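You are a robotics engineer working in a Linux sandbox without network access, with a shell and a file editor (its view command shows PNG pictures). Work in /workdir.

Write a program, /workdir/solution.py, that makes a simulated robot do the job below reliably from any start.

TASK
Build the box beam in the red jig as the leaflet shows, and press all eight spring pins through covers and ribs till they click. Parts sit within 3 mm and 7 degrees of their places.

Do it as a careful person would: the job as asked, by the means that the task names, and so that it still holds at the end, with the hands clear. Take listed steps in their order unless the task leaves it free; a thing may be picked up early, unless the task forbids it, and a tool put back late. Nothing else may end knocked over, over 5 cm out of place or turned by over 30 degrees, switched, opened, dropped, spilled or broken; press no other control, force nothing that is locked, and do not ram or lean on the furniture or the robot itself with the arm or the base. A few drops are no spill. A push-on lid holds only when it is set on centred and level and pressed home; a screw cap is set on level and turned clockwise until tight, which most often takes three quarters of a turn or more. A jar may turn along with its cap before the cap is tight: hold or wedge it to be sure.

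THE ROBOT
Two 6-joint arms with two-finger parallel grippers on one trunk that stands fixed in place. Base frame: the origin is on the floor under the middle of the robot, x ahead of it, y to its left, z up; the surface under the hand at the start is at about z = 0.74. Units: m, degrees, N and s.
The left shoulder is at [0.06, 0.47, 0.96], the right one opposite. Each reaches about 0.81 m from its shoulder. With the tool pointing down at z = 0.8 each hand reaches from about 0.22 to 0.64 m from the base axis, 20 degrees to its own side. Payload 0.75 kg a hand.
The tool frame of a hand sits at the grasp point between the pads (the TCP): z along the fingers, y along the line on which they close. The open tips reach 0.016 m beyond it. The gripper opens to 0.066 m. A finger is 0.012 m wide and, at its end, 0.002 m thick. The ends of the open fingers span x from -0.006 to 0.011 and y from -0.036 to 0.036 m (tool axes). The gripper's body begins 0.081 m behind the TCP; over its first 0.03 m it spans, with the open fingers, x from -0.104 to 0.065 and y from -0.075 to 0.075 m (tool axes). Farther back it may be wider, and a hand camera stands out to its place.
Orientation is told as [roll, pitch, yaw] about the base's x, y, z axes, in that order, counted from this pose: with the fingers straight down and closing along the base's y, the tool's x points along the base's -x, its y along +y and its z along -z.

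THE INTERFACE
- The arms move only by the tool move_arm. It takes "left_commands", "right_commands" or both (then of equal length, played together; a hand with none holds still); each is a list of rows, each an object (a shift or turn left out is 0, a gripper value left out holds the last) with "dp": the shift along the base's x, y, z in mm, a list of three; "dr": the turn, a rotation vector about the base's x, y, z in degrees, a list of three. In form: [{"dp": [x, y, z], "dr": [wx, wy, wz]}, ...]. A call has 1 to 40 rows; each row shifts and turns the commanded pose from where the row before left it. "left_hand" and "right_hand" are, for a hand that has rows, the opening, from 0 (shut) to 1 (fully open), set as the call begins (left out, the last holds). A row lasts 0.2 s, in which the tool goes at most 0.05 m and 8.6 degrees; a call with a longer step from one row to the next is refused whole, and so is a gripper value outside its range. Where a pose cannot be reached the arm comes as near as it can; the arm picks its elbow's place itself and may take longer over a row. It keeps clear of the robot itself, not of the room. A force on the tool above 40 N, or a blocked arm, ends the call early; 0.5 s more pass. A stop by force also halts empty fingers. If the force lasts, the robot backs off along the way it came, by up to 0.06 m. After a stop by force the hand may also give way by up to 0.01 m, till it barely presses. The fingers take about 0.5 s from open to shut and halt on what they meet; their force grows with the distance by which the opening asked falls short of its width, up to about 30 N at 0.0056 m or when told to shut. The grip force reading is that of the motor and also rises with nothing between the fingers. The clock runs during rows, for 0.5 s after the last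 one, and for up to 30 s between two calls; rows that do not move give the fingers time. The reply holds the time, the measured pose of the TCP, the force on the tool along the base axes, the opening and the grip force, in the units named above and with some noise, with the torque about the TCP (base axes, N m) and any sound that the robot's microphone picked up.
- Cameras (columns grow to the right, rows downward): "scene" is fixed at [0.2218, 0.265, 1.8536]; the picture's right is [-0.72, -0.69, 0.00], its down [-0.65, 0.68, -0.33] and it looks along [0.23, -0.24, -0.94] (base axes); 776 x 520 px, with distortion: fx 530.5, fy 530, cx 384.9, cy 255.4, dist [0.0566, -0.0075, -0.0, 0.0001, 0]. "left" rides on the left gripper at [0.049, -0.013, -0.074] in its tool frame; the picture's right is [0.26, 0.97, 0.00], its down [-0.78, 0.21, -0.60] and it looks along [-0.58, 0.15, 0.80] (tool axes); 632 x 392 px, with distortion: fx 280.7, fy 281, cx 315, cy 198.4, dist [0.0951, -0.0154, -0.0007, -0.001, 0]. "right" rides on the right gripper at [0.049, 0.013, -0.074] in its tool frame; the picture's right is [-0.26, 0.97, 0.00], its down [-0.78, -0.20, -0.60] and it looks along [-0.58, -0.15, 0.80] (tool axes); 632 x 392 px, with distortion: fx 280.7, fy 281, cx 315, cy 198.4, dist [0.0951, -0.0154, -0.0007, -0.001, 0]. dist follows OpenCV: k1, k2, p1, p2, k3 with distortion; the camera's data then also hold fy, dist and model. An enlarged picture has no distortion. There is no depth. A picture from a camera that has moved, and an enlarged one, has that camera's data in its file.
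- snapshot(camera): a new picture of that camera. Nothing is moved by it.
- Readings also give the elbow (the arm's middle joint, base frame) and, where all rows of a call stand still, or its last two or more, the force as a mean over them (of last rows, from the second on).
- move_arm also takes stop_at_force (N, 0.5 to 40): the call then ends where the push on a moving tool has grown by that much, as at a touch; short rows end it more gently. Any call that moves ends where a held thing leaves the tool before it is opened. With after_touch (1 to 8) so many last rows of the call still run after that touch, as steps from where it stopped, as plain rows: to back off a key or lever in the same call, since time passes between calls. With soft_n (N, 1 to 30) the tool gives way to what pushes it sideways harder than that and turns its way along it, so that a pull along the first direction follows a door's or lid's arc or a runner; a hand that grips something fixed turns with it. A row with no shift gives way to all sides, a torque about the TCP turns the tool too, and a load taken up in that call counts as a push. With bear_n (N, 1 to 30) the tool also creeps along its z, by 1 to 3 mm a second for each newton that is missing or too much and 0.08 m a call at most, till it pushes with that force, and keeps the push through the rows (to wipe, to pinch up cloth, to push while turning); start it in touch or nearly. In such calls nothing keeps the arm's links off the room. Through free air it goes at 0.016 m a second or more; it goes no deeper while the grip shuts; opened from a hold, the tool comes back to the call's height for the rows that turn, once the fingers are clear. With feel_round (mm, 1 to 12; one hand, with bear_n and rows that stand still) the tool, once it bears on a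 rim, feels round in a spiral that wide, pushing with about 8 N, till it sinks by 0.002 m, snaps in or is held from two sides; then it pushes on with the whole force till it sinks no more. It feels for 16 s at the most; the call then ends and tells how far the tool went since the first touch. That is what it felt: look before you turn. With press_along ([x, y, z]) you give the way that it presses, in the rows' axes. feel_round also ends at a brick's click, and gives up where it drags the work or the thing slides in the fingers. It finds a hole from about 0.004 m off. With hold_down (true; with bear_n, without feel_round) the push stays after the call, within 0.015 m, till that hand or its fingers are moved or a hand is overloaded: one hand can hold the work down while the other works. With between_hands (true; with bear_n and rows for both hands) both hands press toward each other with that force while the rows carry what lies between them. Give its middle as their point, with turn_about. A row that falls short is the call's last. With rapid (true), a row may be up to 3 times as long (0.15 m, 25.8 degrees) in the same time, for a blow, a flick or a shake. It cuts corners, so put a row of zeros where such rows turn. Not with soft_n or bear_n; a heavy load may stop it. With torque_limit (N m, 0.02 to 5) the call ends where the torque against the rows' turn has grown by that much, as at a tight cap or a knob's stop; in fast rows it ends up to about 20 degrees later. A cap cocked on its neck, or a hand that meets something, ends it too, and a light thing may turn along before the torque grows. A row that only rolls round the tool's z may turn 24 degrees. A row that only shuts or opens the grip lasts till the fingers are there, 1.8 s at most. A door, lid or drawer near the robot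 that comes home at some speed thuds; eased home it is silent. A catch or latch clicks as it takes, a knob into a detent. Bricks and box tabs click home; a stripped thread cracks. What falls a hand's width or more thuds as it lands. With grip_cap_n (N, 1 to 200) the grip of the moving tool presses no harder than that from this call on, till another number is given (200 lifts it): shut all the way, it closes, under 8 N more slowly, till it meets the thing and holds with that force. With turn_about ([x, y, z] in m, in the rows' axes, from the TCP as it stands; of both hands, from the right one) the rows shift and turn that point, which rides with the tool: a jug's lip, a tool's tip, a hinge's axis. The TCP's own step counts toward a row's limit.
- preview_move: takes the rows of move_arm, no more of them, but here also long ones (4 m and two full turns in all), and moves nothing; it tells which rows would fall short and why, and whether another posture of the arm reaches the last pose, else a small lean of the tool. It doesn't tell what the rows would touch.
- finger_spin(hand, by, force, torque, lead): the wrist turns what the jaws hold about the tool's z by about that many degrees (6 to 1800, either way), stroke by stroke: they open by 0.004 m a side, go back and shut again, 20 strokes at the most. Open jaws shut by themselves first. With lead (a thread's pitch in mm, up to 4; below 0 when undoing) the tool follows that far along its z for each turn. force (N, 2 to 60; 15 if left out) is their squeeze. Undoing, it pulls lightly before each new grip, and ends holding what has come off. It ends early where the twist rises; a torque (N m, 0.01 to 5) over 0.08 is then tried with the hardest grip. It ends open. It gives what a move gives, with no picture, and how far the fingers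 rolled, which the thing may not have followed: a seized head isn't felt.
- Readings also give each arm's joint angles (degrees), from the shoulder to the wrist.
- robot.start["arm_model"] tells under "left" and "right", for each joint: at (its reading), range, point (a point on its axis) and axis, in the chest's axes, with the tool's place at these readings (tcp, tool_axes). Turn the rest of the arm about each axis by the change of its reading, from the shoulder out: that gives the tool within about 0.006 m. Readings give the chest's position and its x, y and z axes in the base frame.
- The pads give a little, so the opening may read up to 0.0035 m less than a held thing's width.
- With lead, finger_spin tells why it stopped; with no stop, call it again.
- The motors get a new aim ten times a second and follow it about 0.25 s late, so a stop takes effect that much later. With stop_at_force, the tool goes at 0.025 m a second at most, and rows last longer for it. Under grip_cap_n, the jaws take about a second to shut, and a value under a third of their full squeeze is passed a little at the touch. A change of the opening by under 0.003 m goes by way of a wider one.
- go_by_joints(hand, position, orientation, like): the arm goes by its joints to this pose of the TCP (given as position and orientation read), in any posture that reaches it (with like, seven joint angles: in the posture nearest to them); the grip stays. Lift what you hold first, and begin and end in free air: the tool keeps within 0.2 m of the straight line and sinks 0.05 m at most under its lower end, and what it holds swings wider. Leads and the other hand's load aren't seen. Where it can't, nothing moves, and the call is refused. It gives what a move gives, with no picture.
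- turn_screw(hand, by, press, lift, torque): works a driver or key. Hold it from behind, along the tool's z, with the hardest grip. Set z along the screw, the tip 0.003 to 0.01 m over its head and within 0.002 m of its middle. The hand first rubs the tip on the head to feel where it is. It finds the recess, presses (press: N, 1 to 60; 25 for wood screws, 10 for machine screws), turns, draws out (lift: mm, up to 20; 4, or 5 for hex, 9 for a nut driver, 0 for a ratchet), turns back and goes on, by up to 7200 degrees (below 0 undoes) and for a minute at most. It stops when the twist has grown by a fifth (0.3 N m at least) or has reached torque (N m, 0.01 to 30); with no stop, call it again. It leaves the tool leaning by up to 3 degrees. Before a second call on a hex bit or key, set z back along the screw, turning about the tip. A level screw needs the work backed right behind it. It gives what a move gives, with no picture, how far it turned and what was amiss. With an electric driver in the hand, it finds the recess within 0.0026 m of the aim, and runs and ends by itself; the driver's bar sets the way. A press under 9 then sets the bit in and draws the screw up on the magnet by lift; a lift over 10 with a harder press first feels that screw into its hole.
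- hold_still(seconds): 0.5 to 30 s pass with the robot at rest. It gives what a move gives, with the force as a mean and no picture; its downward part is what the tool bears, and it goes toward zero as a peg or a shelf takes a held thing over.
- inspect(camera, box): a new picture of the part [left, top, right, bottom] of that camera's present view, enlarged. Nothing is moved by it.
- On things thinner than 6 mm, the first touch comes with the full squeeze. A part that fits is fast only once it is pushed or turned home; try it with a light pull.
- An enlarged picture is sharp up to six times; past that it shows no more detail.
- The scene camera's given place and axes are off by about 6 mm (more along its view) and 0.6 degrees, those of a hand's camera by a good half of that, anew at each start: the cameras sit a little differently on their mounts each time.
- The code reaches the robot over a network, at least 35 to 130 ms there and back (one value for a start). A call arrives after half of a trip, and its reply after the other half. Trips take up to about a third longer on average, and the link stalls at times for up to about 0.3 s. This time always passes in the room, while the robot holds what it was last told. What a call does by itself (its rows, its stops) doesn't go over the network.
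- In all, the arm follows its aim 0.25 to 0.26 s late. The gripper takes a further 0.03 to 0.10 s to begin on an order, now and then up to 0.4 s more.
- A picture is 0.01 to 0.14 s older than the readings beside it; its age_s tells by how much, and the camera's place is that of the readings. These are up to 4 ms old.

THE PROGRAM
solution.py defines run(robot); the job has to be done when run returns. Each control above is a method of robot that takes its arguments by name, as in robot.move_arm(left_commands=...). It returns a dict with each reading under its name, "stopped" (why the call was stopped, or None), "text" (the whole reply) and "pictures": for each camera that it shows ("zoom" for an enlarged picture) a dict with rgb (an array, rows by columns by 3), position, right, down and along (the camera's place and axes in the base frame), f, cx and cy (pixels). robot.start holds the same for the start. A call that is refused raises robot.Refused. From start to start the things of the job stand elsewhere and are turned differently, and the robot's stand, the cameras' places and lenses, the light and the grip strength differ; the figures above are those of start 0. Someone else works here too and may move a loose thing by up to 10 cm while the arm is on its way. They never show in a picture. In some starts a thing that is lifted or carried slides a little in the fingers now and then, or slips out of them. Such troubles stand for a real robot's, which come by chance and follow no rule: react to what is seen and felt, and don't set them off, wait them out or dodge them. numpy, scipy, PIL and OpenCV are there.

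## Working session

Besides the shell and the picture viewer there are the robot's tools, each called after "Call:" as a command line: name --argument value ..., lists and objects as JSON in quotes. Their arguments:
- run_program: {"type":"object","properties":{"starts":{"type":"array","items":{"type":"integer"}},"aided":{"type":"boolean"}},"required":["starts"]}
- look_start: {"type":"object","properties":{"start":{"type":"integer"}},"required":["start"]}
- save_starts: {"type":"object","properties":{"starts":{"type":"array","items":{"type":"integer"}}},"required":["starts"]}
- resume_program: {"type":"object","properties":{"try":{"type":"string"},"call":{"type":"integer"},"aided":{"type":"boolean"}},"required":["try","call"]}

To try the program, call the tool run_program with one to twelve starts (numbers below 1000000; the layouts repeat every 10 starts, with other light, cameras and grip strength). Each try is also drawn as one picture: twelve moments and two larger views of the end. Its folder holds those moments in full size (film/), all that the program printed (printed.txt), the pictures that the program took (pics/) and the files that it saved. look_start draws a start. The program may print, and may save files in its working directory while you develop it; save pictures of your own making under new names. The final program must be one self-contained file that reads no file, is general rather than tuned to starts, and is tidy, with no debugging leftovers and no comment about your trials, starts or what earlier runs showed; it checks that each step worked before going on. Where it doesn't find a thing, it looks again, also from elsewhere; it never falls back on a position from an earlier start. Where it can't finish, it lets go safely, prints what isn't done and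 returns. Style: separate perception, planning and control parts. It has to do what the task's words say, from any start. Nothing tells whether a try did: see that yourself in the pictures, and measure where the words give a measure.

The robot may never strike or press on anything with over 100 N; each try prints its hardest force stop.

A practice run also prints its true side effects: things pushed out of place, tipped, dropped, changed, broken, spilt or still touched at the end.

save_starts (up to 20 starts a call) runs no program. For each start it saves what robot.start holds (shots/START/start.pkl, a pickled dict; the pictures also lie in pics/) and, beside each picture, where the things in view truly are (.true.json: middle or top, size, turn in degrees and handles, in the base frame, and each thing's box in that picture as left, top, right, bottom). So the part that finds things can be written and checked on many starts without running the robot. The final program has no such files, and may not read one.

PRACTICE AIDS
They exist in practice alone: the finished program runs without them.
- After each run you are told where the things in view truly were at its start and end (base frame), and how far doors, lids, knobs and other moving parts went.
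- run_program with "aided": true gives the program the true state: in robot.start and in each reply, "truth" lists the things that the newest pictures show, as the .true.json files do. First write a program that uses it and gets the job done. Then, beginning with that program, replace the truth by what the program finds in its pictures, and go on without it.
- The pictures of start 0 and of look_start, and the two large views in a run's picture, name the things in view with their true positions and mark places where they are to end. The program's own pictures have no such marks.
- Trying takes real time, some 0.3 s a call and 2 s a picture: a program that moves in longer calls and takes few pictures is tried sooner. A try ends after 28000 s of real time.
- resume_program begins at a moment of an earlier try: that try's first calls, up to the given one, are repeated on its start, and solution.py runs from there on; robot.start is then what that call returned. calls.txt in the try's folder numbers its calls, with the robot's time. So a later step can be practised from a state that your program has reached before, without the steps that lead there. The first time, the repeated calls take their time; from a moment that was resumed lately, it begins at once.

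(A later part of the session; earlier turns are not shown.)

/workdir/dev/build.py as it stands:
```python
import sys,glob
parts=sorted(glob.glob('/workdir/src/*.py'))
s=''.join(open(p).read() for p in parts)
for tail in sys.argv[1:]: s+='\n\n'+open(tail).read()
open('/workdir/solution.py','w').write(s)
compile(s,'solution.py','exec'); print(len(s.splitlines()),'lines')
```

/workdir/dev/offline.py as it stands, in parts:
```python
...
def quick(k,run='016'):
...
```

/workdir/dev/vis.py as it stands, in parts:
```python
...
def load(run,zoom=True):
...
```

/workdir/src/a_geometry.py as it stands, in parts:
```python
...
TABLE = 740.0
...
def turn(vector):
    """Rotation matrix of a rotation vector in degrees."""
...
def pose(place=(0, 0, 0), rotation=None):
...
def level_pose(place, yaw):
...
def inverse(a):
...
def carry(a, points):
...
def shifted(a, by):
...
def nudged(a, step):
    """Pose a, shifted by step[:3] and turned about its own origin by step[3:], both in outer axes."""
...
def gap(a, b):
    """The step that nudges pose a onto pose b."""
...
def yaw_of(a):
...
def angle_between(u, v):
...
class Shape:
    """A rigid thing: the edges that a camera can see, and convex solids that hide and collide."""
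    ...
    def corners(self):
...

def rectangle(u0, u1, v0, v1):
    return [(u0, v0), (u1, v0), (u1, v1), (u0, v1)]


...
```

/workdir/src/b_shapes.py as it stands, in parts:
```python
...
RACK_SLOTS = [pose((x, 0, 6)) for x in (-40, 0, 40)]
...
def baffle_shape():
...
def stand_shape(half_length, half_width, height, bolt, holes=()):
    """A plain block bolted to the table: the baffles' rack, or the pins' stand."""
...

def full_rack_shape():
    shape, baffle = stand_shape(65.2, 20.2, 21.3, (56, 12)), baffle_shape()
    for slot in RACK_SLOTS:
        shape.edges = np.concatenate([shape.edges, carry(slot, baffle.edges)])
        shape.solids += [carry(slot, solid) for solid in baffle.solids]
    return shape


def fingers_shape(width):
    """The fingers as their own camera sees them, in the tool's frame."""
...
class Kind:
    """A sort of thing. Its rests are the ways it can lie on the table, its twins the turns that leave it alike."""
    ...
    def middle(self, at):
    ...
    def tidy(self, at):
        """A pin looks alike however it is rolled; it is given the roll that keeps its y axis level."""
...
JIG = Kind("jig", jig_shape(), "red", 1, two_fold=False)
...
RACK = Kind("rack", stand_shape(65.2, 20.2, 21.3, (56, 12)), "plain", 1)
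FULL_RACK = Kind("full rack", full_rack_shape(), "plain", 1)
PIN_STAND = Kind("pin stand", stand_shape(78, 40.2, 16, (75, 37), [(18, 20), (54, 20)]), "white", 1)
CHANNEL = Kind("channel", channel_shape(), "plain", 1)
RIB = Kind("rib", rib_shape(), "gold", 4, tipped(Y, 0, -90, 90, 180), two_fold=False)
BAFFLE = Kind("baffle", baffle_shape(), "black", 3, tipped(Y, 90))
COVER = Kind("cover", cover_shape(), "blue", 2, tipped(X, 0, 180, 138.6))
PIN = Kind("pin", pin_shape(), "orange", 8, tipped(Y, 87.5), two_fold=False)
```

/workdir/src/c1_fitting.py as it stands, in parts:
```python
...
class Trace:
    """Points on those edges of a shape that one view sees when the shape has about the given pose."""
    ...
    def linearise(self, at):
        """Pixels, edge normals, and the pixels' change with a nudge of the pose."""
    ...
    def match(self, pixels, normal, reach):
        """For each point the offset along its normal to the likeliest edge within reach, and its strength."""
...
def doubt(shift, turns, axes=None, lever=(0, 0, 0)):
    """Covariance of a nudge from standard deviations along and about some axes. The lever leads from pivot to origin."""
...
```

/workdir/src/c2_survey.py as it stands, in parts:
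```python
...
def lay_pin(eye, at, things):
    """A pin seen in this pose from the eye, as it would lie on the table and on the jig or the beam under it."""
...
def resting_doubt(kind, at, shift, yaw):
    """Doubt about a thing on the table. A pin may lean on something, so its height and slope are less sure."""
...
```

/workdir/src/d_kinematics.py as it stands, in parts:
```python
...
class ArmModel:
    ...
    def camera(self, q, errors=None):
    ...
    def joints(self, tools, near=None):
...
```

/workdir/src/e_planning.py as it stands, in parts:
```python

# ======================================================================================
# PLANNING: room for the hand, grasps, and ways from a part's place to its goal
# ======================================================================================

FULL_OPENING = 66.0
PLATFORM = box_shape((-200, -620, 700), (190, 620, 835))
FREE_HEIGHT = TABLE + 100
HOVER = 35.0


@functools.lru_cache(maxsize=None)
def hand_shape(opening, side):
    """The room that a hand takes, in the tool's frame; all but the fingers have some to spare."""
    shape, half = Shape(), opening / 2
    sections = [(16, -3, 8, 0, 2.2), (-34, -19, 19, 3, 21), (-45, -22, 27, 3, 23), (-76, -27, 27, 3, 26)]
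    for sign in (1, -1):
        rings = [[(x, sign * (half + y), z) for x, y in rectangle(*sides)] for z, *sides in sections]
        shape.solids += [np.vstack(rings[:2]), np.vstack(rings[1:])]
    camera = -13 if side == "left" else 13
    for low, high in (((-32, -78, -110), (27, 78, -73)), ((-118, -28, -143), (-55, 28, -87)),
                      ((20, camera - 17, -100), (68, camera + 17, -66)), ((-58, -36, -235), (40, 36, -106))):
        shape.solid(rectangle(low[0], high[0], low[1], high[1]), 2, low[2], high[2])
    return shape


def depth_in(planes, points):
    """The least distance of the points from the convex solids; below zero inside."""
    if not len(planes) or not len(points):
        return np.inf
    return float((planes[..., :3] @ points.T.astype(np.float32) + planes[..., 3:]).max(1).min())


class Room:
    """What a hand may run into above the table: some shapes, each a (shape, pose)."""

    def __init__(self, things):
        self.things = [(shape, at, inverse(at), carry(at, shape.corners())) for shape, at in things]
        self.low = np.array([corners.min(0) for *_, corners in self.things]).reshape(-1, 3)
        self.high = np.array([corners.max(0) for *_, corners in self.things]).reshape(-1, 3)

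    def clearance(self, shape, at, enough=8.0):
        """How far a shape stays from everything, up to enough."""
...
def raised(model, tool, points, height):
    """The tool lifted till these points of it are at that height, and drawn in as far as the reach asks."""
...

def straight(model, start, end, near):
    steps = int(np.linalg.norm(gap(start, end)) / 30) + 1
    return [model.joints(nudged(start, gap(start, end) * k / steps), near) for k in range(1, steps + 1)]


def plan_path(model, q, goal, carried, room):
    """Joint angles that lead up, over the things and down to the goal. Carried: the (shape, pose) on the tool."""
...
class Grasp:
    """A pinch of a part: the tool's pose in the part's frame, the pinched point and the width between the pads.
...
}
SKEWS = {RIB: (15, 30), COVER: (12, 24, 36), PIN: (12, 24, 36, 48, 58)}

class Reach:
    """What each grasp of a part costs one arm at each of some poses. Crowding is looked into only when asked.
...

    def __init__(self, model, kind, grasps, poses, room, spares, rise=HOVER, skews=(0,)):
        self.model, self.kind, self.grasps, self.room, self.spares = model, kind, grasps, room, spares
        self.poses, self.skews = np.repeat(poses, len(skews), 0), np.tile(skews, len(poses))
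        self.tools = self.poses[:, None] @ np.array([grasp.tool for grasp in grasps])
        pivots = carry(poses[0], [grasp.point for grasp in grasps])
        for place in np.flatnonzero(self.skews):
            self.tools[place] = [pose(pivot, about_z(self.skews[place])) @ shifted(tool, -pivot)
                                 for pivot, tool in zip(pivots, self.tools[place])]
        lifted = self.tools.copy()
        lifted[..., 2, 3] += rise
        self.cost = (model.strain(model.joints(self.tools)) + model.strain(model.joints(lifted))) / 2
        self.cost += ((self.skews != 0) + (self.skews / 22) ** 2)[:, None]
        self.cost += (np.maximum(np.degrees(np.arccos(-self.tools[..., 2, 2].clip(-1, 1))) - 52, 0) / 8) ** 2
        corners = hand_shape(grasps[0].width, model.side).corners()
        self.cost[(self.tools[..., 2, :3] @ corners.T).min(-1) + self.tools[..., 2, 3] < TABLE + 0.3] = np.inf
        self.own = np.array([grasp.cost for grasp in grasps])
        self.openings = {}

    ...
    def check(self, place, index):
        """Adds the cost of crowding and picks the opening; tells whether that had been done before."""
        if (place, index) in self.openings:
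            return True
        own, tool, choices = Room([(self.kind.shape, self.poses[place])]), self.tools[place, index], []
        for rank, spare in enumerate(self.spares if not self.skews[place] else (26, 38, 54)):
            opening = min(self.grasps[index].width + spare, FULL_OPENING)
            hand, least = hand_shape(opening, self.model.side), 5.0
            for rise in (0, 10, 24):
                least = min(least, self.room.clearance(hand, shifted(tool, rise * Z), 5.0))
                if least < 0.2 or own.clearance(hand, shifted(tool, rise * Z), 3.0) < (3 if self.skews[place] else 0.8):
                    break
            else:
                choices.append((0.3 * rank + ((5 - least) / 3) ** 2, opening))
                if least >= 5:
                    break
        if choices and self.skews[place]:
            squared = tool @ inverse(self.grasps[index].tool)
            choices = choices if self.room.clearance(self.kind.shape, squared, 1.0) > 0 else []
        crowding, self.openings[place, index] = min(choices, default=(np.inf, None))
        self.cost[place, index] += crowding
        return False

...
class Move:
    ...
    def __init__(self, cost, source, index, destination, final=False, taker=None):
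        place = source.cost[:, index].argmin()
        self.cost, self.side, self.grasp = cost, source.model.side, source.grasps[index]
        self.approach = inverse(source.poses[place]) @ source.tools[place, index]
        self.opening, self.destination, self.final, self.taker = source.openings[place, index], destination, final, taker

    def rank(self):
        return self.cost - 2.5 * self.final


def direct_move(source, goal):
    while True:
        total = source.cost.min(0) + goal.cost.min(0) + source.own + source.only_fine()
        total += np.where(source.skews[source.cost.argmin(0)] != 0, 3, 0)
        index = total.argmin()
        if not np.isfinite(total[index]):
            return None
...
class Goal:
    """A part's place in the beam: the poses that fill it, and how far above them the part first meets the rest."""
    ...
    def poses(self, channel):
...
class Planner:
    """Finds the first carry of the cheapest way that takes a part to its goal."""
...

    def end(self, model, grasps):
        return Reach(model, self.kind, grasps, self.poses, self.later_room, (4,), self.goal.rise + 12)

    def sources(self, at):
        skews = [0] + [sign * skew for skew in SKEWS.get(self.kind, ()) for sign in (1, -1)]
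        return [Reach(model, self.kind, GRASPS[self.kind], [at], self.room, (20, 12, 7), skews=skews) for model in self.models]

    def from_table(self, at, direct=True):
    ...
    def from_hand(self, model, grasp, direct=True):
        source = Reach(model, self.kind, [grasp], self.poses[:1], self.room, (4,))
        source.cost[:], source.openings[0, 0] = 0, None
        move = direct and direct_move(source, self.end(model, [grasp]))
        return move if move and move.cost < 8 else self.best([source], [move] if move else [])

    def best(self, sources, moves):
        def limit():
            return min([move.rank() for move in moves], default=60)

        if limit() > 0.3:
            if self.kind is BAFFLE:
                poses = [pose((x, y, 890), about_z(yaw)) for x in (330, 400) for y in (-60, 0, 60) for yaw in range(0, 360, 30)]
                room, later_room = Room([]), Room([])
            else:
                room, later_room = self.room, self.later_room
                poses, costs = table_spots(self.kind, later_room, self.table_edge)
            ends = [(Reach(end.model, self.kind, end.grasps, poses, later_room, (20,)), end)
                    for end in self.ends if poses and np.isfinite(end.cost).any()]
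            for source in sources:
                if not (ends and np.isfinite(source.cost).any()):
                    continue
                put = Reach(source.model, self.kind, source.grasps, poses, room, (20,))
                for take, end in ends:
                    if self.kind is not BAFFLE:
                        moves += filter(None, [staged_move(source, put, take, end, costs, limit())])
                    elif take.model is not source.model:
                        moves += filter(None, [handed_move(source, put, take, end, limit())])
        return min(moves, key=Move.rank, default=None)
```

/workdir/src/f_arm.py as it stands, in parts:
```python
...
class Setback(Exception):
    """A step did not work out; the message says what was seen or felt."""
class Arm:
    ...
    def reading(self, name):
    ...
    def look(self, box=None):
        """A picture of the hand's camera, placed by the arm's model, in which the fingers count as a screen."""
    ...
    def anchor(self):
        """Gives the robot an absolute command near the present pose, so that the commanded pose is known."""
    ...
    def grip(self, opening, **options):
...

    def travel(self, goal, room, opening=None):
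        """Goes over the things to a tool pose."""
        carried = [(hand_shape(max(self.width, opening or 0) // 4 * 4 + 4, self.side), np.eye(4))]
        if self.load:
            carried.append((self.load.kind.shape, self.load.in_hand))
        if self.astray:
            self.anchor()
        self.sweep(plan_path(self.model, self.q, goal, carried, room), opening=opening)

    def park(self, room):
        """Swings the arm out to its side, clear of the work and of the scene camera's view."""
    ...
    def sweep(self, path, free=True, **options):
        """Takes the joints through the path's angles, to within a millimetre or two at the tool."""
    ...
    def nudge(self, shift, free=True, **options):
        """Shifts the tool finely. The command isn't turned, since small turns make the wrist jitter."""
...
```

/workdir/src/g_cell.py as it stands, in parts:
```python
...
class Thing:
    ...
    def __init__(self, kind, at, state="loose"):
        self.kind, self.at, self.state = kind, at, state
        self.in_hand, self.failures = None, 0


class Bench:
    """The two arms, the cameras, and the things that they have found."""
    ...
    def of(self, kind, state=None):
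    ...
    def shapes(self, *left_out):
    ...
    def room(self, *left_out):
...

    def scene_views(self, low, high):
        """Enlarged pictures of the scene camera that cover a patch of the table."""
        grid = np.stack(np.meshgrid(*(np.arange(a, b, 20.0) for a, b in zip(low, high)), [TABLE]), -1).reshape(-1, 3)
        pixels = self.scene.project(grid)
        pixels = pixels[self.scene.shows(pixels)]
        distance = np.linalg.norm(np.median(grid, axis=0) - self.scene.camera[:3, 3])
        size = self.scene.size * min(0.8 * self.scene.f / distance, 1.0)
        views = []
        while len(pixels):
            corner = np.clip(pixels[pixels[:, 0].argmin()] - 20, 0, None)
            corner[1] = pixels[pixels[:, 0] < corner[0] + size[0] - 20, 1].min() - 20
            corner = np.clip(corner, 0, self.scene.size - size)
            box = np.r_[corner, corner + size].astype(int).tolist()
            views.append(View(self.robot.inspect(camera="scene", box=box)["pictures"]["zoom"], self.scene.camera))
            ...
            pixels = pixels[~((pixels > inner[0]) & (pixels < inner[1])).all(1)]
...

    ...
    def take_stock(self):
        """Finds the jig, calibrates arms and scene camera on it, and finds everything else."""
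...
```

View /workdir/start0/pics/000_scene.png

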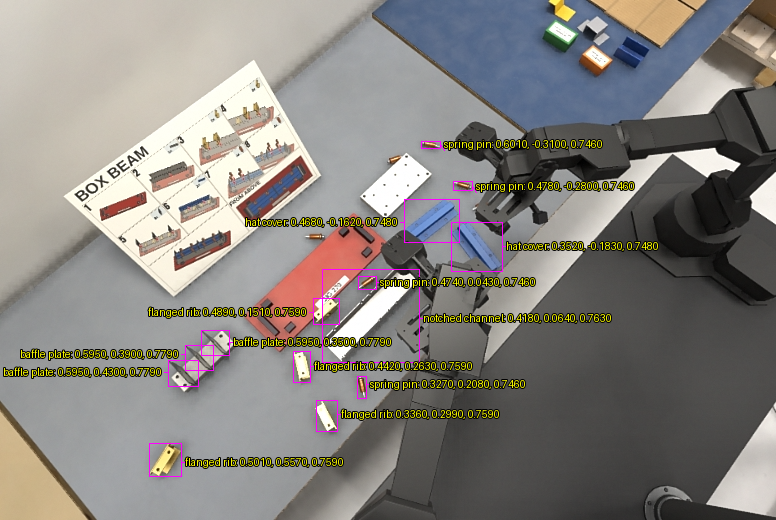

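```bash
cd /workdir && cat > /tmp/q.py <<'EOF'
import sys; sys.path.insert(0,'/workdir/dev')
from offline import *
def desc(m,at,ap=True):
    t=at@(m.approach if ap else m.grasp.tool)
    return '%s t%.0f%s o%s w%.0f sk%.0f'%(m.side[0],angle_between(t[:3,2],-Z),'H' if t[2,0]>0 else 'L',m.opening,m.grasp.width,np.linalg.norm(gap(m.approach,m.grasp.tool)[3:]))
GOALS=[Goal(CHANNEL,np.eye(4),13)]+[Goal(RIB,level_pose((x,0,2),yaw),44) for x,yaw in((33,0),(95,180),(-33,180),(-95,0))]
GOALS+=[Goal(BAFFLE,pose((x,0,2)),44) for x in (128,0,-128)]+[Goal(COVER,pose((x,0,40)),28) for x in(64,-64)]
GOALS+=[Goal(PIN,pose((s*x,y,35)),7) for s in(1,-1) for x in (94,34) for y in(-16.5,16.5)]
for k in map(int,sys.argv[1:]):
    b=quick(k); C=b.of(JIG)[0].at@pose((0,0,10)); models=[a.model for a in b.arms]
    print('layout',k,'jig',C[:3,3])
    for g in GOALS:
        t0=time.time(); s=''
        for step in range(4):
            opts=[]
            for th in b.of(g.kind,'loose'):
                m=Planner(models,g,C,b.room(th),b.table_edge).from_table(th.at)
                if m: opts.append((m.rank(),id(th),th,m))
            if not opts: s+=' NONE'; break
            _,_,th,m=min(opts)
            s+=' | (%.0f,%.0f) %.1f %s -> '%(*th.kind.middle(th.at)[:2],m.cost,desc(m,th.at))
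            if m.taker:
                s+='hand %s -> '%desc(m.taker,m.destination)
                th.state='held'
                m=Planner(models,g,C,b.room(th),b.table_edge).from_hand(models[m.taker.side=='right'],m.taker.grasp)
            th.at=m.destination; s+='%s %s'%('goal' if m.final else '(%.0f,%.0f)'%tuple(th.kind.middle(th.at)[:2]),desc(m,th.at,False).split()[1])
            if m.final: th.state='set'; break
        print('%.1fs'%(time.time()-t0),g.kind.name,s)
EOF
python3 /tmp/q.py 0 1
```

```text
layout 0 jig [558.12 110.49 750.  ]
0.0s channel  | (421,64) 0.1 l t37L o66.0 w54 sk0 -> goal t37L
0.1s rib  | (503,558) 0.0 l t25L o38 w18 sk0 -> goal t25L
0.1s rib  | (338,298) 0.0 l t15H o38 w18 sk0 -> goal t15H
0.4s rib  | (492,151) 2.2 l t25L o38 w18 sk0 -> goal t25L
0.4s rib  | (445,263) 1.9 l t15H o38 w18 sk0 -> (357,0) t15H | (357,0) 1.9 l t42L o38 w18 sk0 -> goal t42L
0.0s baffle  | (597,391) 0.0 l t15L o22 w2 sk0 -> goal t15L
0.0s baffle  | (597,351) 0.2 l t25L o22 w2 sk0 -> goal t25L
0.3s baffle  | (597,431) 1.4 l t25H o22 w2 sk0 -> hand r t52L o18 w2 sk0 -> goal t52L
0.6s cover  | (357,-182) 0.2 r t42L o35 w15 sk0 -> (371,88) t42L | (371,88) 0.0 l t25L o35 w15 sk0 -> goal t25L
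0.3s cover  | (472,-161) 0.8 r t42L o35 w15 sk0 -> (371,88) t42L | (371,88) 0.5 l t42L o35 w15 sk0 -> goal t42L
1.9s pin  | (329,207) 0.4 l t39H o32 w12 sk0 -> goal t48L
3.4s pin  | (418,-267) 0.0 r t18L o32 w12 sk0 -> (392,-0) t18L | (392,-0) 0.0 l t40H o32 w12 sk0 -> goal t48L
2.9s pin  | (374,-99) 0.1 r t18L o32 w12 sk0 -> (392,-0) t18L | (392,-0) 0.1 l t49L o32 w12 sk0 -> goal t38H
2.3s pin  | (482,-277) 0.0 r t3H o32 w12 sk0 -> (371,-22) t2H | (371,-22) 0.0 l t40L o32 w12 sk0 -> goal t48H
1.0s pin  | (477,44) 1.8 r t44L o32 w12 sk0 -> goal t43H
1.5s pin  | (605,-307) 0.0 r t18L o32 w12 sk0 -> (392,-0) t18L | (392,-0) 0.0 l t40H o32 w12 sk0 -> goal t48L
0.9s pin  | (639,-222) 4.3 r t25L o66.0 w45 sk12 -> (392,-0) t25L | (392,-0) 0.1 l t49L o32 w12 sk0 -> goal t38H
0.3s pin  NONE
layout 1 jig [506.79   6.76 750.  ]
0.0s channel  | (410,82) 0.2 r t37H o66.0 w54 sk0 -> goal t37H
1.5s rib  | (388,312) 0.1 l t32L o38 w18 sk0 -> goal t32L
0.7s rib  | (664,261) 0.7 l t25L o38 w18 sk0 -> goal t25L
1.6s rib  | (639,183) 1.7 l t25L o66.0 w60 sk0 -> (304,66) t25L | (304,66) 0.2 r t32L o38 w18 sk0 -> goal t32L
0.4s rib  | (610,99) 1.5 l t32H o66.0 w60 sk0 -> (304,66) t32H | (304,66) 0.0 r t25L o38 w18 sk0 -> goal t25L
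0.0s baffle  | (545,288) 0.0 l t15L o22 w2 sk0 -> goal t15L
0.0s baffle  | (545,248) 1.2 l t32H o22 w2 sk0 -> goal t32H
0.3s baffle  | (545,328) 1.4 l t25H o22 w2 sk0 -> hand r t52H o18 w2 sk0 -> goal t52H
0.9s cover  | (677,-315) 0.1 r t25H o35 w15 sk0 -> (340,110) t25H | (340,110) 0.0 l t25H o35 w15 sk0 -> goal t25H
0.2s cover  NONE
1.8s pin  | (324,-114) 0.7 l t34H o32 w12 sk0 -> goal t53L
1.3s pin  | (450,-203) 0.8 r t39L o32 w12 sk0 -> goal t48H
1.7s pin  | (328,-306) 0.6 r t39H o32 w12 sk0 -> goal t48L
1.2s pin  | (280,-178) 0.0 r t34H o32 w12 sk0 -> goal t53L
0.9s pin  | (322,-23) 1.6 r t29L o32 w12 sk0 -> goal t58H
1.6s pin  | (401,-259) 0.0 r t3L o32 w12 sk0 -> (318,0) t2L | (318,0) 0.0 r t40L o32 w12 sk0 -> goal t48H
0.6s pin  | (438,-112) 2.8 r t39L o19 w12 sk0 -> goal t48H
0.6s pin  | (526,-186) 5.6 r t3H o66.0 w45 sk12 -> (318,0) t2L | (318,0) 0.0 r t40H o32 w12 sk0 -> goal t48L
```

```bash
cd /workdir && head -20 runs/016_start0/calls.txt; tail -3 runs/016_start0/calls.txt; ls runs/016_start0 | head; python3 - <<'EOF'
import pickle
o=pickle.load(open('/workdir/runs/016_start0/log.pkl','rb'))
for t in o['start'].get('truth',[])[:20]: print(t)
print(o['start'].keys())
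EOF
```

```text
1 0.8 s go_by_joints
2 9.3 s move_arm
3 10.9 s move_arm
4 11.6 s go_by_joints
5 20.2 s move_arm
6 20.2 s inspect
7 20.3 s inspect
8 20.3 s inspect
9 20.4 s inspect
10 20.4 s inspect
11 20.5 s inspect
12 20.6 s inspect
13 20.6 s inspect
14 20.6 s inspect
15 29.6 s move_arm
16 29.6 s snapshot
17 33.3 s move_arm
18 33.4 s snapshot
19 39.5 s move_arm
20 39.5 s snapshot
45 127.8 s snapshot
46 129.4 s move_arm
47 130.2 s move_arm
calls.txt
film
film.png
log.pkl
pics
printed.txt
solution.py
{'name': 'notched channel', 'centre': [0.418, 0.064, 0.763], 'size': [0.27, 0.054, 0.046], 'yaw': -90.0, 'tilt': 0, 'foot_top_z': [0.74, 0.786]}
{'name': 'flanged rib', 'centre': [0.489, 0.151, 0.759], 'size': [0.018, 0.06, 0.038], 'yaw': -4.0, 'tilt': 0, 'foot_top_z': [0.74, 0.778]}
{'name': 'flanged rib', 'centre': [0.442, 0.263, 0.759], 'size': [0.018, 0.06, 0.038], 'yaw': -121.0, 'tilt': 0, 'foot_top_z': [0.74, 0.778]}
{'name': 'flanged rib', 'centre': [0.501, 0.557, 0.759], 'size': [0.018, 0.06, 0.038], 'yaw': -164.0, 'tilt': 0, 'foot_top_z': [0.74, 0.778]}
{'name': 'flanged rib', 'centre': [0.336, 0.299, 0.759], 'size': [0.018, 0.06, 0.038], 'yaw': 74.0, 'tilt': 0, 'foot_top_z': [0.74, 0.778]}
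{'name': 'baffle plate', 'centre': [0.595, 0.43, 0.779], 'size': [0.002, 0.06, 0.066], 'yaw': -90.0, 'tilt': 0, 'foot_top_z': [0.746, 0.812]}
{'name': 'baffle plate', 'centre': [0.595, 0.39, 0.779], 'size': [0.002, 0.06, 0.066], 'yaw': -90.0, 'tilt': 0, 'foot_top_z': [0.746, 0.812]}
{'name': 'baffle plate', 'centre': [0.595, 0.35, 0.779], 'size': [0.002, 0.06, 0.066], 'yaw': -90.0, 'tilt': 0, 'foot_top_z': [0.746, 0.812]}
{'name': 'hat cover', 'centre': [0.352, -0.183, 0.748], 'size': [0.125, 0.049, 0.017], 'yaw': -13.0, 'tilt': 0, 'foot_top_z': [0.74, 0.757]}
{'name': 'hat cover', 'centre': [0.468, -0.162, 0.748], 'size': [0.125, 0.049, 0.017], 'yaw': -97.0, 'tilt': 0, 'foot_top_z': [0.74, 0.757]}
{'name': 'spring pin', 'centre': [0.413, -0.269, 0.746], 'size': [0.014, 0.014, 0.045], 'yaw': -16.0, 'tilt': 87, 'foot_top_z': [0.738, 0.754]}
{'name': 'spring pin', 'centre': [0.327, 0.208, 0.746], 'size': [0.014, 0.014, 0.045], 'yaw': 57.0, 'tilt': 87, 'foot_top_z': [0.738, 0.754]}
{'name': 'spring pin', 'centre': [0.601, -0.31, 0.746], 'size': [0.014, 0.014, 0.045], 'yaw': 121.0, 'tilt': 87, 'foot_top_z': [0.738, 0.754]}
{'name': 'spring pin', 'centre': [0.369, -0.1, 0.746], 'size': [0.014, 0.014, 0.045], 'yaw': -81.0, 'tilt': 87, 'foot_top_z': [0.738, 0.754]}
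{'name': 'spring pin', 'centre': [0.478, -0.28, 0.746], 'size': [0.014, 0.014, 0.045], 'yaw': -67.0, 'tilt': 87, 'foot_top_z': [0.738, 0.754]}
{'name': 'spring pin', 'centre': [0.474, 0.043, 0.746], 'size': [0.014, 0.014, 0.045], 'yaw': 170.0, 'tilt': 87, 'foot_top_z': [0.736, 0.757]}
dict_keys(['stopped', 'text', 'time', 'left_position', 'left_orientation', 'left_ft_force', 'left_moment', 'left_grip_width', 'left_grasp_force', 'left_joint angles', 'left_elbow', 'right_position', 'right_orientation', 'right_ft_force', 'right_moment', 'right_grip_width', 'right_grasp_force', 'right_joint angles', 'right_elbow', 'chest position', 'chest axes', 'truth', 'pictures', 'arm_model'])
```

```bash
cd /workdir && python3 - <<'EOF'
import re
def sub(path, old, new):
    s=open(path).read(); assert s.count(old)==1,(path,old,s.count(old)); open(path,'w').write(s.replace(old,new))
sub('src/a_geometry.py','''def rectangle(u0''','''def joined(parts):
    """One shape made of several, each a (shape, pose)."""
    whole = Shape()
    whole.edges = np.concatenate([carry(at, shape.edges) for shape, at in parts])
    whole.solids = [carry(at, solid) for shape, at in parts for solid in shape.solids]
    return whole


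def rectangle(u0''')
sub('src/b_shapes.py','''def full_rack_shape():
    shape, baffle = stand_shape(65.2, 20.2, 21.3, (56, 12)), baffle_shape()
    for slot in RACK_SLOTS:
        shape.edges = np.concatenate([shape.edges, carry(slot, baffle.edges)])
        shape.solids += [carry(slot, solid) for solid in baffle.solids]
    return shape


''','')
sub('src/b_shapes.py','''FULL_RACK = Kind("full rack", full_rack_shape(), "plain", 1)
''','')
sub('src/b_shapes.py','''COVER = Kind(''','''FULL_RACK = Kind("full rack", joined([(RACK.shape, np.eye(4))] + [(BAFFLE.shape, slot) for slot in RACK_SLOTS]), "plain", 1)
COVER = Kind(''')

# planner: held parts, revising a move, standing off
sub('src/e_planning.py','''def straight(model''','''def stand_off(model, tool, carried, room, back=40.0):
    """The tool drawn back along its fingers, and lifted till all that it carries is clear: a place to look from."""
    tool = shifted(tool, -back * tool[:3, 2])
    for _ in range(20):
        tool = raised(model, shifted(tool, 5 * Z), np.zeros((1, 3)), 0)
        if all(room.clearance(shape, tool @ at, 15) >= 15 for shape, at in carried):
            break
    return tool


def straight(model''')
sub('src/e_planning.py','''    def __init__(self, model, kind, grasps, poses, room, spares, rise=HOVER, skews=(0,)):
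        self.model, self.kind, self.grasps, self.room, self.spares = model, kind, grasps, room, spares
''','''    def __init__(self, model, kind, grasps, poses, room, spares, rise=HOVER, skews=(0,), held=False):
        self.model, self.kind, self.grasps, self.room, self.spares, self.held = model, kind, grasps, room, spares, held
''')
sub('src/e_planning.py','''        self.cost[(self.tools[..., 2, :3] @ corners.T).min(-1) + self.tools[..., 2, 3] < TABLE + 0.3] = np.inf
''','''        self.cost[(self.tools[..., 2, :3] @ corners.T).min(-1) + self.tools[..., 2, 3] < TABLE - 2 - 3 * held] = np.inf
''')
sub('src/e_planning.py','''        own, tool, choices = Room([(self.kind.shape, self.poses[place])]), self.tools[place, index], []
''','''        own, tool, choices = Room([(self.kind.shape, self.poses[place])] * (not self.held)), self.tools[place, index], []
''')
sub('src/e_planning.py','''        self.cost, self.side, self.grasp = cost, source.model.side, source.grasps[index]
''','''        self.cost, self.side, self.grasp = cost, source.model.side, source.grasps[index]
        self.skew, self.taking_cost = source.skews[place], source.cost[place, index]
''')
sub('src/e_planning.py','''    def rank(self):
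        return self.cost - 2.5 * self.final
''','''    def rank(self):
        return self.cost - 2.5 * self.final

    def still_fits(self, model, kind, at, room):
        """Whether the grasp is about as good with the part in this pose; the opening is picked anew."""
        reach = Reach(model, kind, [self.grasp], [at], room, SPARES, skews=(self.skew,))
        reach.check(0, 0)
        self.opening = reach.openings[0, 0]
        return reach.cost[0, 0] < self.taking_cost + 2.5
''')
sub('src/e_planning.py','''SKEWS = {''','''SPARES = (20, 12, 7)
SKEWS = {''')
sub('src/e_planning.py','''    def end(self, model, grasps):
        return Reach(model, self.kind, grasps, self.poses, self.later_room, (4,), self.goal.rise + 12)
''','''    def end(self, model, grasps, held=False):
        return Reach(model, self.kind, grasps, self.poses, self.later_room, (4,), self.goal.rise + 12, held=held)
''')
sub('src/e_planning.py','''self.room, (20, 12, 7), skews=skews)''','''self.room, SPARES, skews=skews)''')
sub('src/e_planning.py','''        source = Reach(model, self.kind, [grasp], self.poses[:1], self.room, (4,))
        source.cost[:], source.openings[0, 0] = 0, None
        move = direct and direct_move(source, self.end(model, [grasp]))
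''','''        source = Reach(model, self.kind, [grasp], self.poses[:1], self.room, (4,), held=True)
        source.cost[:], source.openings[0, 0] = 0, None
        move = direct and direct_move(source, self.end(model, [grasp], held=True))
''')
sub('src/e_planning.py','''source.grasps, poses, room, (20,))
''','''source.grasps, poses, room, (20,), held=source.held)
''')

sub('src/f_arm.py','''    def travel(self, goal, room, opening=None):
        """Goes over the things to a tool pose."""
        carried = [(hand_shape(max(self.width, opening or 0) // 4 * 4 + 4, self.side), np.eye(4))]
        if self.load:
            carried.append((self.load.kind.shape, self.load.in_hand))
        if self.astray:
            self.anchor()
        self.sweep(plan_path(self.model, self.q, goal, carried, room), opening=opening)
''','''    def carried(self, opening=None):
        """The hand and its load, each a (shape, pose in the tool's frame)."""
        hand = [(hand_shape(max(self.width, opening or 0) // 4 * 4 + 4, self.side), np.eye(4))]
        return hand + [(self.load.kind.shape, self.load.in_hand)] if self.load else hand

    def travel(self, goal, room, opening=None):
        """Goes over the things to a tool pose."""
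        if self.astray:
            self.anchor()
        self.sweep(plan_path(self.model, self.q, goal, self.carried(opening), room), opening=opening)

    def glide(self, *tools, **options):
        """Goes through tool poses along straight lines."""
        legs = zip((self.tool,) + tools, tools)
        self.sweep([q for start, end in legs for q in straight(self.model, start, end, self.q)], **options)

    def miss(self, goal, point):
        """The way from a point of the tool to where it would be in the goal pose."""
        return carry(goal, point) - carry(self.tool, point)

    def step_to(self, goal, point, height, free=True):
        """A fine step down, which takes a point of the tool to a height over its place in the goal pose."""
        shift = self.miss(goal, point) + height * Z
        shift[:2] *= 0.8 * (np.linalg.norm(shift[:2]) > 0.3)
        self.nudge(shift, free)

    def line_up(self, goal, point, height, within):
        """Comes down till a point of the tool is at a height over its place in the goal pose, and in line with it."""
        for _ in range(4):
            self.glide(shifted(goal, (height + 18) * Z), shifted(goal, (height + 9) * Z))
            self.step_to(goal, point, height + 4)
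            self.step_to(goal, point, height)
            if np.linalg.norm(self.miss(goal, point)[:2]) < within:
                break
''')
sub('src/g_cell.py','''        self.in_hand, self.failures = None, 0
''','''        self.in_hand, self.grasp, self.failures = None, None, 0
''')
sub('src/g_cell.py','''    def scene_views(self''','''    def summon(self, side):
        """The arm of that side, once the other is out of its way."""
        for arm in self.arms:
            if arm.side != side:
                arm.park(self.room())
        return self.arms[side == "right"]

    def recognise(self, view, thing):
        """Takes a loose thing's pose from a hand's picture; tells whether it was there."""
        kind, screens = thing.kind, self.shapes(thing)
        guesses = [thing.at]
        if kind is PIN:
            guesses.append(lay_pin(view.camera[:3, 3], thing.at @ pose((0, 0, 51), turn(180 * X)), screens))
        elif kind is RIB:
            guesses.append(nudged(thing.at, np.r_[0, 0, 0, 180 * Z]))
        fit = max((fit_shape([view], kind.shape, guess, resting_doubt(kind, guess, 4, 7), screens) for guess in guesses),
                  key=lambda fit: fit.support)
        if fit.support > 0.42:
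            thing.at = kind.tidy(fit.at)
        return fit.support > 0.42

    def seen_place(self, view, place, *left_out):
        """Where a pose in the beam lies for this picture's arm, going by the jig and by what is built."""
        parts = [(thing.kind.shape, inverse(place) @ thing.at) for thing in self.things
                 if (thing.kind is JIG or thing.state == "set") and thing.kind is not PIN and thing not in left_out]
        screens = [(thing.kind.shape, thing.at) for thing in self.things
                   if thing.state in ("held", "loose") or thing.kind is PIN or thing in left_out]
        fit = fit_shape([view], joined(parts), place, doubt(1.5, 0.3), screens)
        return fit.at if fit.support > 0.35 else place

    def scene_views(self''')
open('src/h_skills.py','w').write('''

# ======================================================================================
# CONTROL: handling the parts
# ======================================================================================


class Hands:
    """Picks parts up, passes them on, sets them down and builds them in. A step that fails raises a Setback."""

    def __init__(self, bench):
        self.bench = bench

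    def pick_up(self, thing, move):
        """Takes a loose part. Leaves it if a close look shows that the planned grasp won't do."""
        bench, arm = self.bench, self.bench.summon(move.side)
        lookout = stand_off(arm.model, shifted(thing.at @ move.approach, 10 * Z), arm.carried(move.opening), bench.room())
        arm.travel(lookout, bench.room(), move.opening)
        before = thing.at
        if not bench.recognise(arm.look(), thing):
            raise Setback(f"the {thing.kind.name} is not where it was")
        if np.linalg.norm(gap(before, thing.at)[3:]) > 30 or not move.still_fits(arm.model, thing.kind, thing.at, bench.room(thing)):
            return
        tool, tips = thing.at @ move.approach, np.array([2.5, 0, 16])
        arm.glide(shifted(tool, HOVER * Z), shifted(tool, 11 * Z), opening=move.opening)
        arm.step_to(tool, tips, 4)
        arm.step_to(tool, tips, 0, free=False)
        if arm.miss(tool, tips)[2] < -2.5:
            raise Setback(f"the fingers don't get down beside the {thing.kind.name}")
        self.close_on(arm, thing, move.grasp, shifted(move.grasp.tool, -arm.miss(tool, tips) @ thing.at[:3, :3] * [1, 1, 1]))
        arm.glide(shifted(arm.tool, HOVER * Z))
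        self.check_hold(arm, arm.look())

    def close_on(self, arm, thing, grasp, tool_in_part):
        arm.grip(0)
        if not -4.5 < arm.width - grasp.width < 3:
            raise Setback(f"the fingers shut to {arm.width:.0f} mm on the {thing.kind.name}")
        in_hand = inverse(tool_in_part)
        thing.in_hand = shifted(in_hand, -carry(in_hand, grasp.point)[1] * Y)
        arm.load, thing.state, thing.grasp = thing, "held", grasp

    def check_hold(self, arm, view):
        """Sees how the part sits in the fingers now."""
        thing = arm.load
        guess = arm.tool @ thing.in_hand
        lever = -guess[:3, :3] @ thing.grasp.point
        for slide, swing in ((2, 4), (7, 15)):
            fit = fit_shape([view], thing.kind.shape, guess, doubt((slide, 0.5, slide), (1.5, swing, 1.5), arm.tool, lever))
            if fit.support > 0.42:
                thing.at, thing.in_hand = fit.at, inverse(arm.tool) @ fit.at
                return
        raise Setback(f"the {thing.kind.name} is not seen in the fingers")

    def held_grasp(self, arm):
        thing = arm.load
        return Grasp(inverse(thing.in_hand), thing.grasp.point, thing.grasp.width, 0, thing.grasp.fine)

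    def let_go(self, arm, state):
        """Opens the fingers as far as there is room, and lifts the hand off the part."""
        thing, room = arm.load, self.bench.room()
        thing.at, thing.state, arm.load = arm.tool @ thing.in_hand, state, None
        openings = [min(thing.grasp.width + spare, FULL_OPENING) for spare in SPARES + (4,)]
        arm.grip(next((opening for opening in openings if all(
            room.clearance(hand_shape(opening, arm.side), shifted(arm.tool, rise * Z), 2) > 1.5 for rise in (0, 10, 24))), openings[-1]))
        above = shifted(arm.tool, HOVER * Z)
        arm.glide(above, stand_off(arm.model, above, arm.carried(), self.bench.room(), 25))

    def set_down(self, arm, destination):
        """Puts the held part on the table."""
        thing = arm.load
        arm.travel(shifted(destination @ inverse(thing.in_hand), HOVER * Z), self.bench.room())
        self.check_hold(arm, arm.look())
        tool, point = destination @ inverse(thing.in_hand), thing.kind.middle(thing.in_hand)
        arm.glide(shifted(tool, 22 * Z), shifted(tool, 9 * Z))
        arm.step_to(tool, point, 3)
        arm.step_to(tool, point, -1, free=False)
        self.let_go(arm, "loose")
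        thing.at = shifted(destination, (thing.kind.middle(thing.at) - thing.kind.middle(destination)) * [1, 1, 0])

    def hand_over(self, giver, move):
        """Holds the part out; the other hand looks at it, comes along its fingers and takes it."""
        bench, thing, taker = self.bench, giver.load, self.bench.arms[move.taker.side == "right"]
        giver.travel(move.destination @ inverse(thing.in_hand), bench.room())
        self.check_hold(giver, giver.look())
        offered = [(shape, giver.tool @ at) for shape, at in giver.carried()]
        tool = thing.at @ move.taker.approach
        taker.travel(shifted(tool, -90 * tool[:3, 2]), Room(bench.shapes() + offered), move.taker.opening)
        taker.glide(shifted(tool, -45 * tool[:3, 2]))
        fit = fit_shape([taker.look()], thing.kind.shape, thing.at, doubt(3, 1), [(fingers_shape(giver.width), giver.tool)])
        if fit.support < 0.35:
            raise Setback(f"the {taker.side} hand doesn't see the {thing.kind.name} that is held out")
        tool = fit.at @ move.taker.approach
        taker.glide(shifted(tool, -25 * tool[:3, 2]), tool)
        taker.nudge(taker.miss(tool, 16 * Z))
        opening = thing.grasp.width + 16
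        self.close_on(taker, thing, move.taker.grasp, shifted(move.taker.approach, -taker.miss(tool, 16 * Z) @ fit.at[:3, :3]))
        giver.load = None
        giver.grip(opening)
        giver.glide(shifted(giver.tool, -90 * giver.tool[:3, 2]))
        giver.park(Room(bench.shapes() + [(shape, taker.tool @ at) for shape, at in taker.carried()]))
        self.check_hold(taker, taker.look())

    def aim_at(self, arm, destination):
        """Looks at the held part and at the beam; gives the tool's pose in which the part is home."""
        view = arm.look()
        self.check_hold(arm, view)
        return self.bench.seen_place(view, destination) @ inverse(arm.load.in_hand)

    def build_in(self, arm, goal, destination):
        bench, thing = self.bench, arm.load
        above = shifted(destination @ inverse(thing.in_hand), (goal.rise + 10) * Z)
        arm.travel(stand_off(arm.model, above, arm.carried(), bench.room(), 25), bench.room())
        tool = self.aim_at(arm, destination)
        arm.line_up(tool, thing.in_hand[:3, 3], goal.rise + 3, 1.0)
        tool = self.aim_at(arm, destination)
        foot = thing.in_hand[:3, 3]
        for height in [h for h in (32, 19, 9, 3) if h < goal.rise] + [-3]:
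            arm.step_to(tool, foot, height, free=False)
            if -arm.miss(tool, foot)[2] > max(height, 0) + 3:
                raise Setback(f"the {thing.kind.name} is held up {-arm.miss(tool, foot)[2]:.0f} mm over its place")
        self.let_go(arm, "set")
        self.check_set(arm, thing, destination)

    def check_set(self, arm, thing, destination):
        view = arm.look()
        seen = self.bench.seen_place(view, destination, thing)
        view.camera = destination @ inverse(seen) @ view.camera
        fit = fit_shape([view], thing.kind.shape, destination, doubt(1.5, 2), self.bench.shapes(thing))
        thing.at = fit.at
        return fit
''')
open('src/i_job.py','w').write('''

# ======================================================================================
# THE JOB
# ======================================================================================

GOALS = ([Goal(CHANNEL, np.eye(4), 13)]
         + [Goal(RIB, level_pose((x, 0, 2), yaw), 44) for x, yaw in ((33, 0), (95, 180), (-33, 180), (-95, 0))]
         + [Goal(BAFFLE, pose((x, 0, 2)), 44) for x in (128, 0, -128)]
         + [Goal(COVER, pose((x, 0, 40)), 28) for x in (64, -64)]
         + [Goal(PIN, pose((half * x, y, 35)), 7) for half in (1, -1) for x in (94, 34) for y in (-16.5, 16.5)])


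class Job:
    def __init__(self, robot):
        self.bench = Bench(robot)
        self.hands = Hands(self.bench)

    def channel(self):
        placed = self.bench.of(CHANNEL, "set")
        seat = shifted(self.bench.of(JIG)[0].at, 10 * Z)
        if not placed:
            return seat
        at = max((placed[0].at @ twin for twin in CHANNEL.twins), key=lambda at: at[:3, 0] @ seat[:3, 0])
        return level_pose((*at[:2, 3], seat[2, 3]), yaw_of(at))

    def planner(self, goal, thing):
        bench = self.bench
        return Planner([arm.model for arm in bench.arms], goal, self.channel(), bench.room(thing), bench.table_edge)

    def fill(self, goal):
        bench, hands = self.bench, self.hands
        for _ in range(12):
            arm = next((arm for arm in bench.arms if arm.load), None)
            if arm is None:
                moves = [(self.planner(goal, thing).from_table(thing.at), thing) for thing in bench.of(goal.kind, "loose")]
                move, thing = min(((move, thing) for move, thing in moves if move), key=lambda pair: pair[0].rank())
                hands.pick_up(thing, move)
                continue
            move = self.planner(goal, arm.load).from_hand(arm.model, hands.held_grasp(arm))
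            if move.final:
                hands.build_in(arm, goal, move.destination)
                return
            if move.taker:
                hands.hand_over(arm, move)
            else:
                hands.set_down(arm, move.destination)
''')
EOF
cat > dev/tail.py <<'EOF'
# ---------------- development only ----------------
import pickle,time,traceback,sys,os,io
np.set_printoptions(precision=2,suppress=True,linewidth=170)
class Spy:
    def __init__(s,robot,n=0): s._r=robot; s.n=n; s.start=robot.start; s.Refused=robot.Refused; s.last=robot.start; s.truth=None
    def __getattr__(s,name):
        f=getattr(s._r,name)
        def call(**k):
            r=f(**k); s.n+=1; s.last=r
            if r.get('truth'): s.truth=r['truth']
            extra=[l for l in r['text'].splitlines() if any(w in l.lower() for w in ('sound','click','thud','stop','short','felt','sank'))]
            if extra: print('   [%d] %s: %s'%(s.n,name,' / '.join(extra)[:400]))
            return r
        return call
G=globals(); SPY=[None]; QUIET=[True]; VIEWS=[]
NAMED={k:v for k,v in G.items() if isinstance(v,(Kind,type))}
NAMED.update({k+'.shape':v.shape for k,v in list(NAMED.items()) if isinstance(v,Kind)}); NAMED.update({'goal%d'%i:g for i,g in enumerate(GOALS)})
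IDS={id(v):k for k,v in NAMED.items()}
class P(pickle.Pickler):
    def persistent_id(s,o): return 'robot' if o is SPY[0] else IDS.get(id(o))
class U(pickle.Unpickler):
    def persistent_load(s,k): return SPY[0] if k=='robot' else NAMED[k]
def checkpoint(job,k):
    for a in job.bench.arms: a.reply={x:v for x,v in a.reply.items() if x!='pictures'}
    P(open('ck_%d.pkl'%SPY[0].n,'wb')).dump((job,k)); print('=== checkpoint call %d (goal %s) t=%.0f cpu=%.0f'%(SPY[0].n,k,SPY[0].last['time'],time.process_time()))
def overlay(view,items,scale=1,img=None):
    im=cv2.resize(view.rgb[:,:,::-1],None,fx=scale,fy=scale,interpolation=cv2.INTER_CUBIC).copy() if img is None else img
    for shape,at,*rest in items:
        t=Trace(view,shape,at,rest[0] if rest else (),count=2000)
        if not len(t.points): continue
        px,n,_=t.linearise(at); off,st=t.match(px,n,1.5)
        for p,o,s in zip(px,off,st):
            c=(0,255,0) if s>0.3 and abs(o)<1.3 else (0,0,255)
            q=((p+0.5)*scale-0.5).round().astype(int); im[q[1],q[0]]=c
            if scale>1: im[q[1]:q[1]+2,q[0]:q[0]+2]=c
    return im
_fit=fit_shape; IM={}
def fit_shape(views,shape,guess,spread,screens=(),tries=6):
    fit=_fit(views,shape,guess,spread,screens,tries); who=sys._getframe(1).f_code.co_name
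    if who=='<genexpr>' or who=='<listcomp>': who=sys._getframe(2).f_code.co_name
    if not QUIET[0] and who!='best_resting_fit':
        n=SPY[0].n; name=IDS.get(id(shape),'beam').split('.')[0]
        print('   [%d] %s %s sup %.2f n %d d %s sd %s'%(n,who,name,fit.support,fit.points,gap(guess,fit.at),np.sqrt(np.diag(fit.spread))))
        if views[0].size[0]<800:
            IM[n]=overlay(views[0],[(shape,fit.at,screens)],2,IM.get(n)); cv2.imwrite('v%03d.jpg'%n,IM[n],[1,88])
            for m in [m for m in IM if m!=n]: del IM[m]
    return fit
def trace(cls,name,say):
    f=getattr(cls,name)
    def g(s,*a,**k):
        r=f(s,*a,**k)
        if not QUIET[0]: print(say(s,r,*a,**k))
        return r
    setattr(cls,name,g)
def before(cls,name,say):
    f=getattr(cls,name)
    def g(s,*a,**k):
        print(say(s,*a,**k)); return f(s,*a,**k)
    setattr(cls,name,g)
def tilt(t): return 't%.0f%s'%(angle_between(t[:3,2],-Z),'H' if t[2,0]>0 else 'L')
trace(Arm,'step_to',lambda s,r,goal,point,height,free=True,**k:'   [%d] step h%.1f off %s rot %s F %s'%(SPY[0].n,height,-s.miss(goal,point),gap(goal,s.tool)[3:].round(1),s.reading('ft_force')))
trace(Arm,'glide',lambda s,r,*t,**k:'   [%d] glide off %s'%(SPY[0].n,gap(t[-1],s.tool).round(1)))
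trace(Arm,'grip',lambda s,r,o,**k:'   [%d] grip %s -> %.1f force %.1f'%(SPY[0].n,o,s.width,s.reading('grasp_force')))
before(Hands,'pick_up',lambda s,th,m:'PICK %s %s by %s %s o%s w%s sk%s cost %.1f final %s'%(th.kind.name,th.kind.middle(th.at).round(),m.side,tilt(th.at@m.approach),m.opening,m.grasp.width,m.skew,m.cost,m.final))
before(Hands,'set_down',lambda s,a,d:'SET DOWN %s %s'%(d[:3,3].round(),tilt(d@inverse(a.load.in_hand))))
before(Hands,'hand_over',lambda s,a,m:'HAND OVER %s %s %s'%(m.destination[:3,3].round(),tilt(m.destination@inverse(a.load.in_hand)),tilt(m.destination@m.taker.approach)))
before(Hands,'build_in',lambda s,a,g,d:'BUILD IN %s %s by %s %s bend %.0f'%(g.kind.name,g.in_channel[:3,3],a.side,tilt(d@inverse(a.load.in_hand)),a.model.joints(d@inverse(a.load.in_hand))[2]-a.linkage.crook))
def resumed(robot):
    """resume_program: the checkpoint is named in /workdir/dev/resume.txt"""
    if robot.start['time']<1: return None
    path=open('/workdir/dev/resume.txt').read().strip(); SPY[0].n=int(path.split('_')[-1][:-4])
    return U(open(path,'rb')).load()
EOF
cat > /tmp/t2.py <<'EOF'
def run(robot):
    SPY[0]=spy=Spy(robot)
    try:
        job,k0=resumed(robot) or (None,0)
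        if job is None:
            job=Job(spy); job.bench.take_stock(); checkpoint(job,0)
        QUIET[0]=False
        for k in range(k0,8):
            job.fill(GOALS[k]); checkpoint(job,k+1)
    except Exception: traceback.print_exc(file=sys.stdout)
    finally: print('\n'*3000)
EOF
python3 dev/build.py dev/tail.py /tmp/t2.py && python3 /tmp/q.py 2 | head -5
```

```text
1929 lines
layout 2 jig [504.98 -35.05 750.  ]
0.0s channel  | (361,60) 0.1 r t25H o66.0 w54 sk0 -> goal t25H
0.7s rib  | (408,287) 0.7 l t42L o38 w18 sk0 -> goal t42L
0.1s rib  | (351,352) 0.1 l t25H o38 w18 sk0 -> goal t25H
1.6s rib  | (272,68) 0.0 l t15H o38 w18 sk0 -> (370,0) t15H | (370,0) 0.0 r t25L o38 w18 sk0 -> goal t25L
```

Call:
run_program --starts '[0]'

```text
start 0: the program ran to its end; ended at 156 s after 58 calls; force stops 0; side effects: beam channel is still touched; beam channel does not stay where it was left; picture: runs/017_start0/film.png
truly, at the start (base frame, m): notched channel middle [0.418, 0.064, 0.763], turned -90.0 degrees; flanged rib middle [0.489, 0.151, 0.759], turned -4.0 degrees; flanged rib middle [0.442, 0.263, 0.759], turned -121.0 degrees; flanged rib middle [0.501, 0.557, 0.759], turned -164.0 degrees; flanged rib middle [0.336, 0.299, 0.759], turned 74.0 degrees; baffle plate middle [0.595, 0.43, 0.779], turned -90.0 degrees; baffle plate middle [0.595, 0.39, 0.779], turned -90.0 degrees; baffle plate middle [0.595, 0.35, 0.779], turned -90.0 degrees; hat cover middle [0.352, -0.183, 0.748], turned -13.0 degrees; hat cover middle [0.468, -0.162, 0.748], turned -97.0 degrees; spring pin middle [0.413, -0.269, 0.746], turned -16.0 degrees; spring pin middle [0.327, 0.208, 0.746], turned 57.0 degrees; spring pin middle [0.601, -0.31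, 0.746], turned 121.0 degrees; spring pin middle [0.369, -0.1, 0.746], turned -81.0 degrees; spring pin middle [0.478, -0.28, 0.746], turned -67.0 degrees; spring pin middle [0.474, 0.043, 0.746], turned 170.0 degrees
truly, at the end (base frame, m): notched channel middle [0.554, 0.129, 0.817], turned -91.0 degrees; flanged rib middle [0.489, 0.151, 0.759], turned -4.0 degrees; flanged rib middle [0.442, 0.263, 0.759], turned -121.0 degrees; flanged rib middle [0.501, 0.557, 0.759], turned -164.0 degrees; flanged rib middle [0.336, 0.299, 0.759], turned 74.0 degrees; baffle plate middle [0.595, 0.43, 0.779], turned -90.0 degrees; baffle plate middle [0.595, 0.39, 0.779], turned -90.0 degrees; baffle plate middle [0.595, 0.35, 0.779], turned -90.0 degrees; hat cover middle [0.352, -0.183, 0.748], turned -13.0 degrees; hat cover middle [0.468, -0.162, 0.748], turned -97.0 degrees; spring pin middle [0.413, -0.269, 0.746], turned -16.0 degrees; spring pin middle [0.327, 0.208, 0.746], turned 57.0 degrees; spring pin middle [0.601, -0.31, 0.746], turned 121.0 degrees; spring pin middle [0.369, -0.1, 0.746], turned -81.0 degrees; spring pin middle [0.478, -0.28, 0.746], turned -67.0 degrees; spring pin middle [0.474, 0.043, 0.746], turned 170.0 degrees
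```

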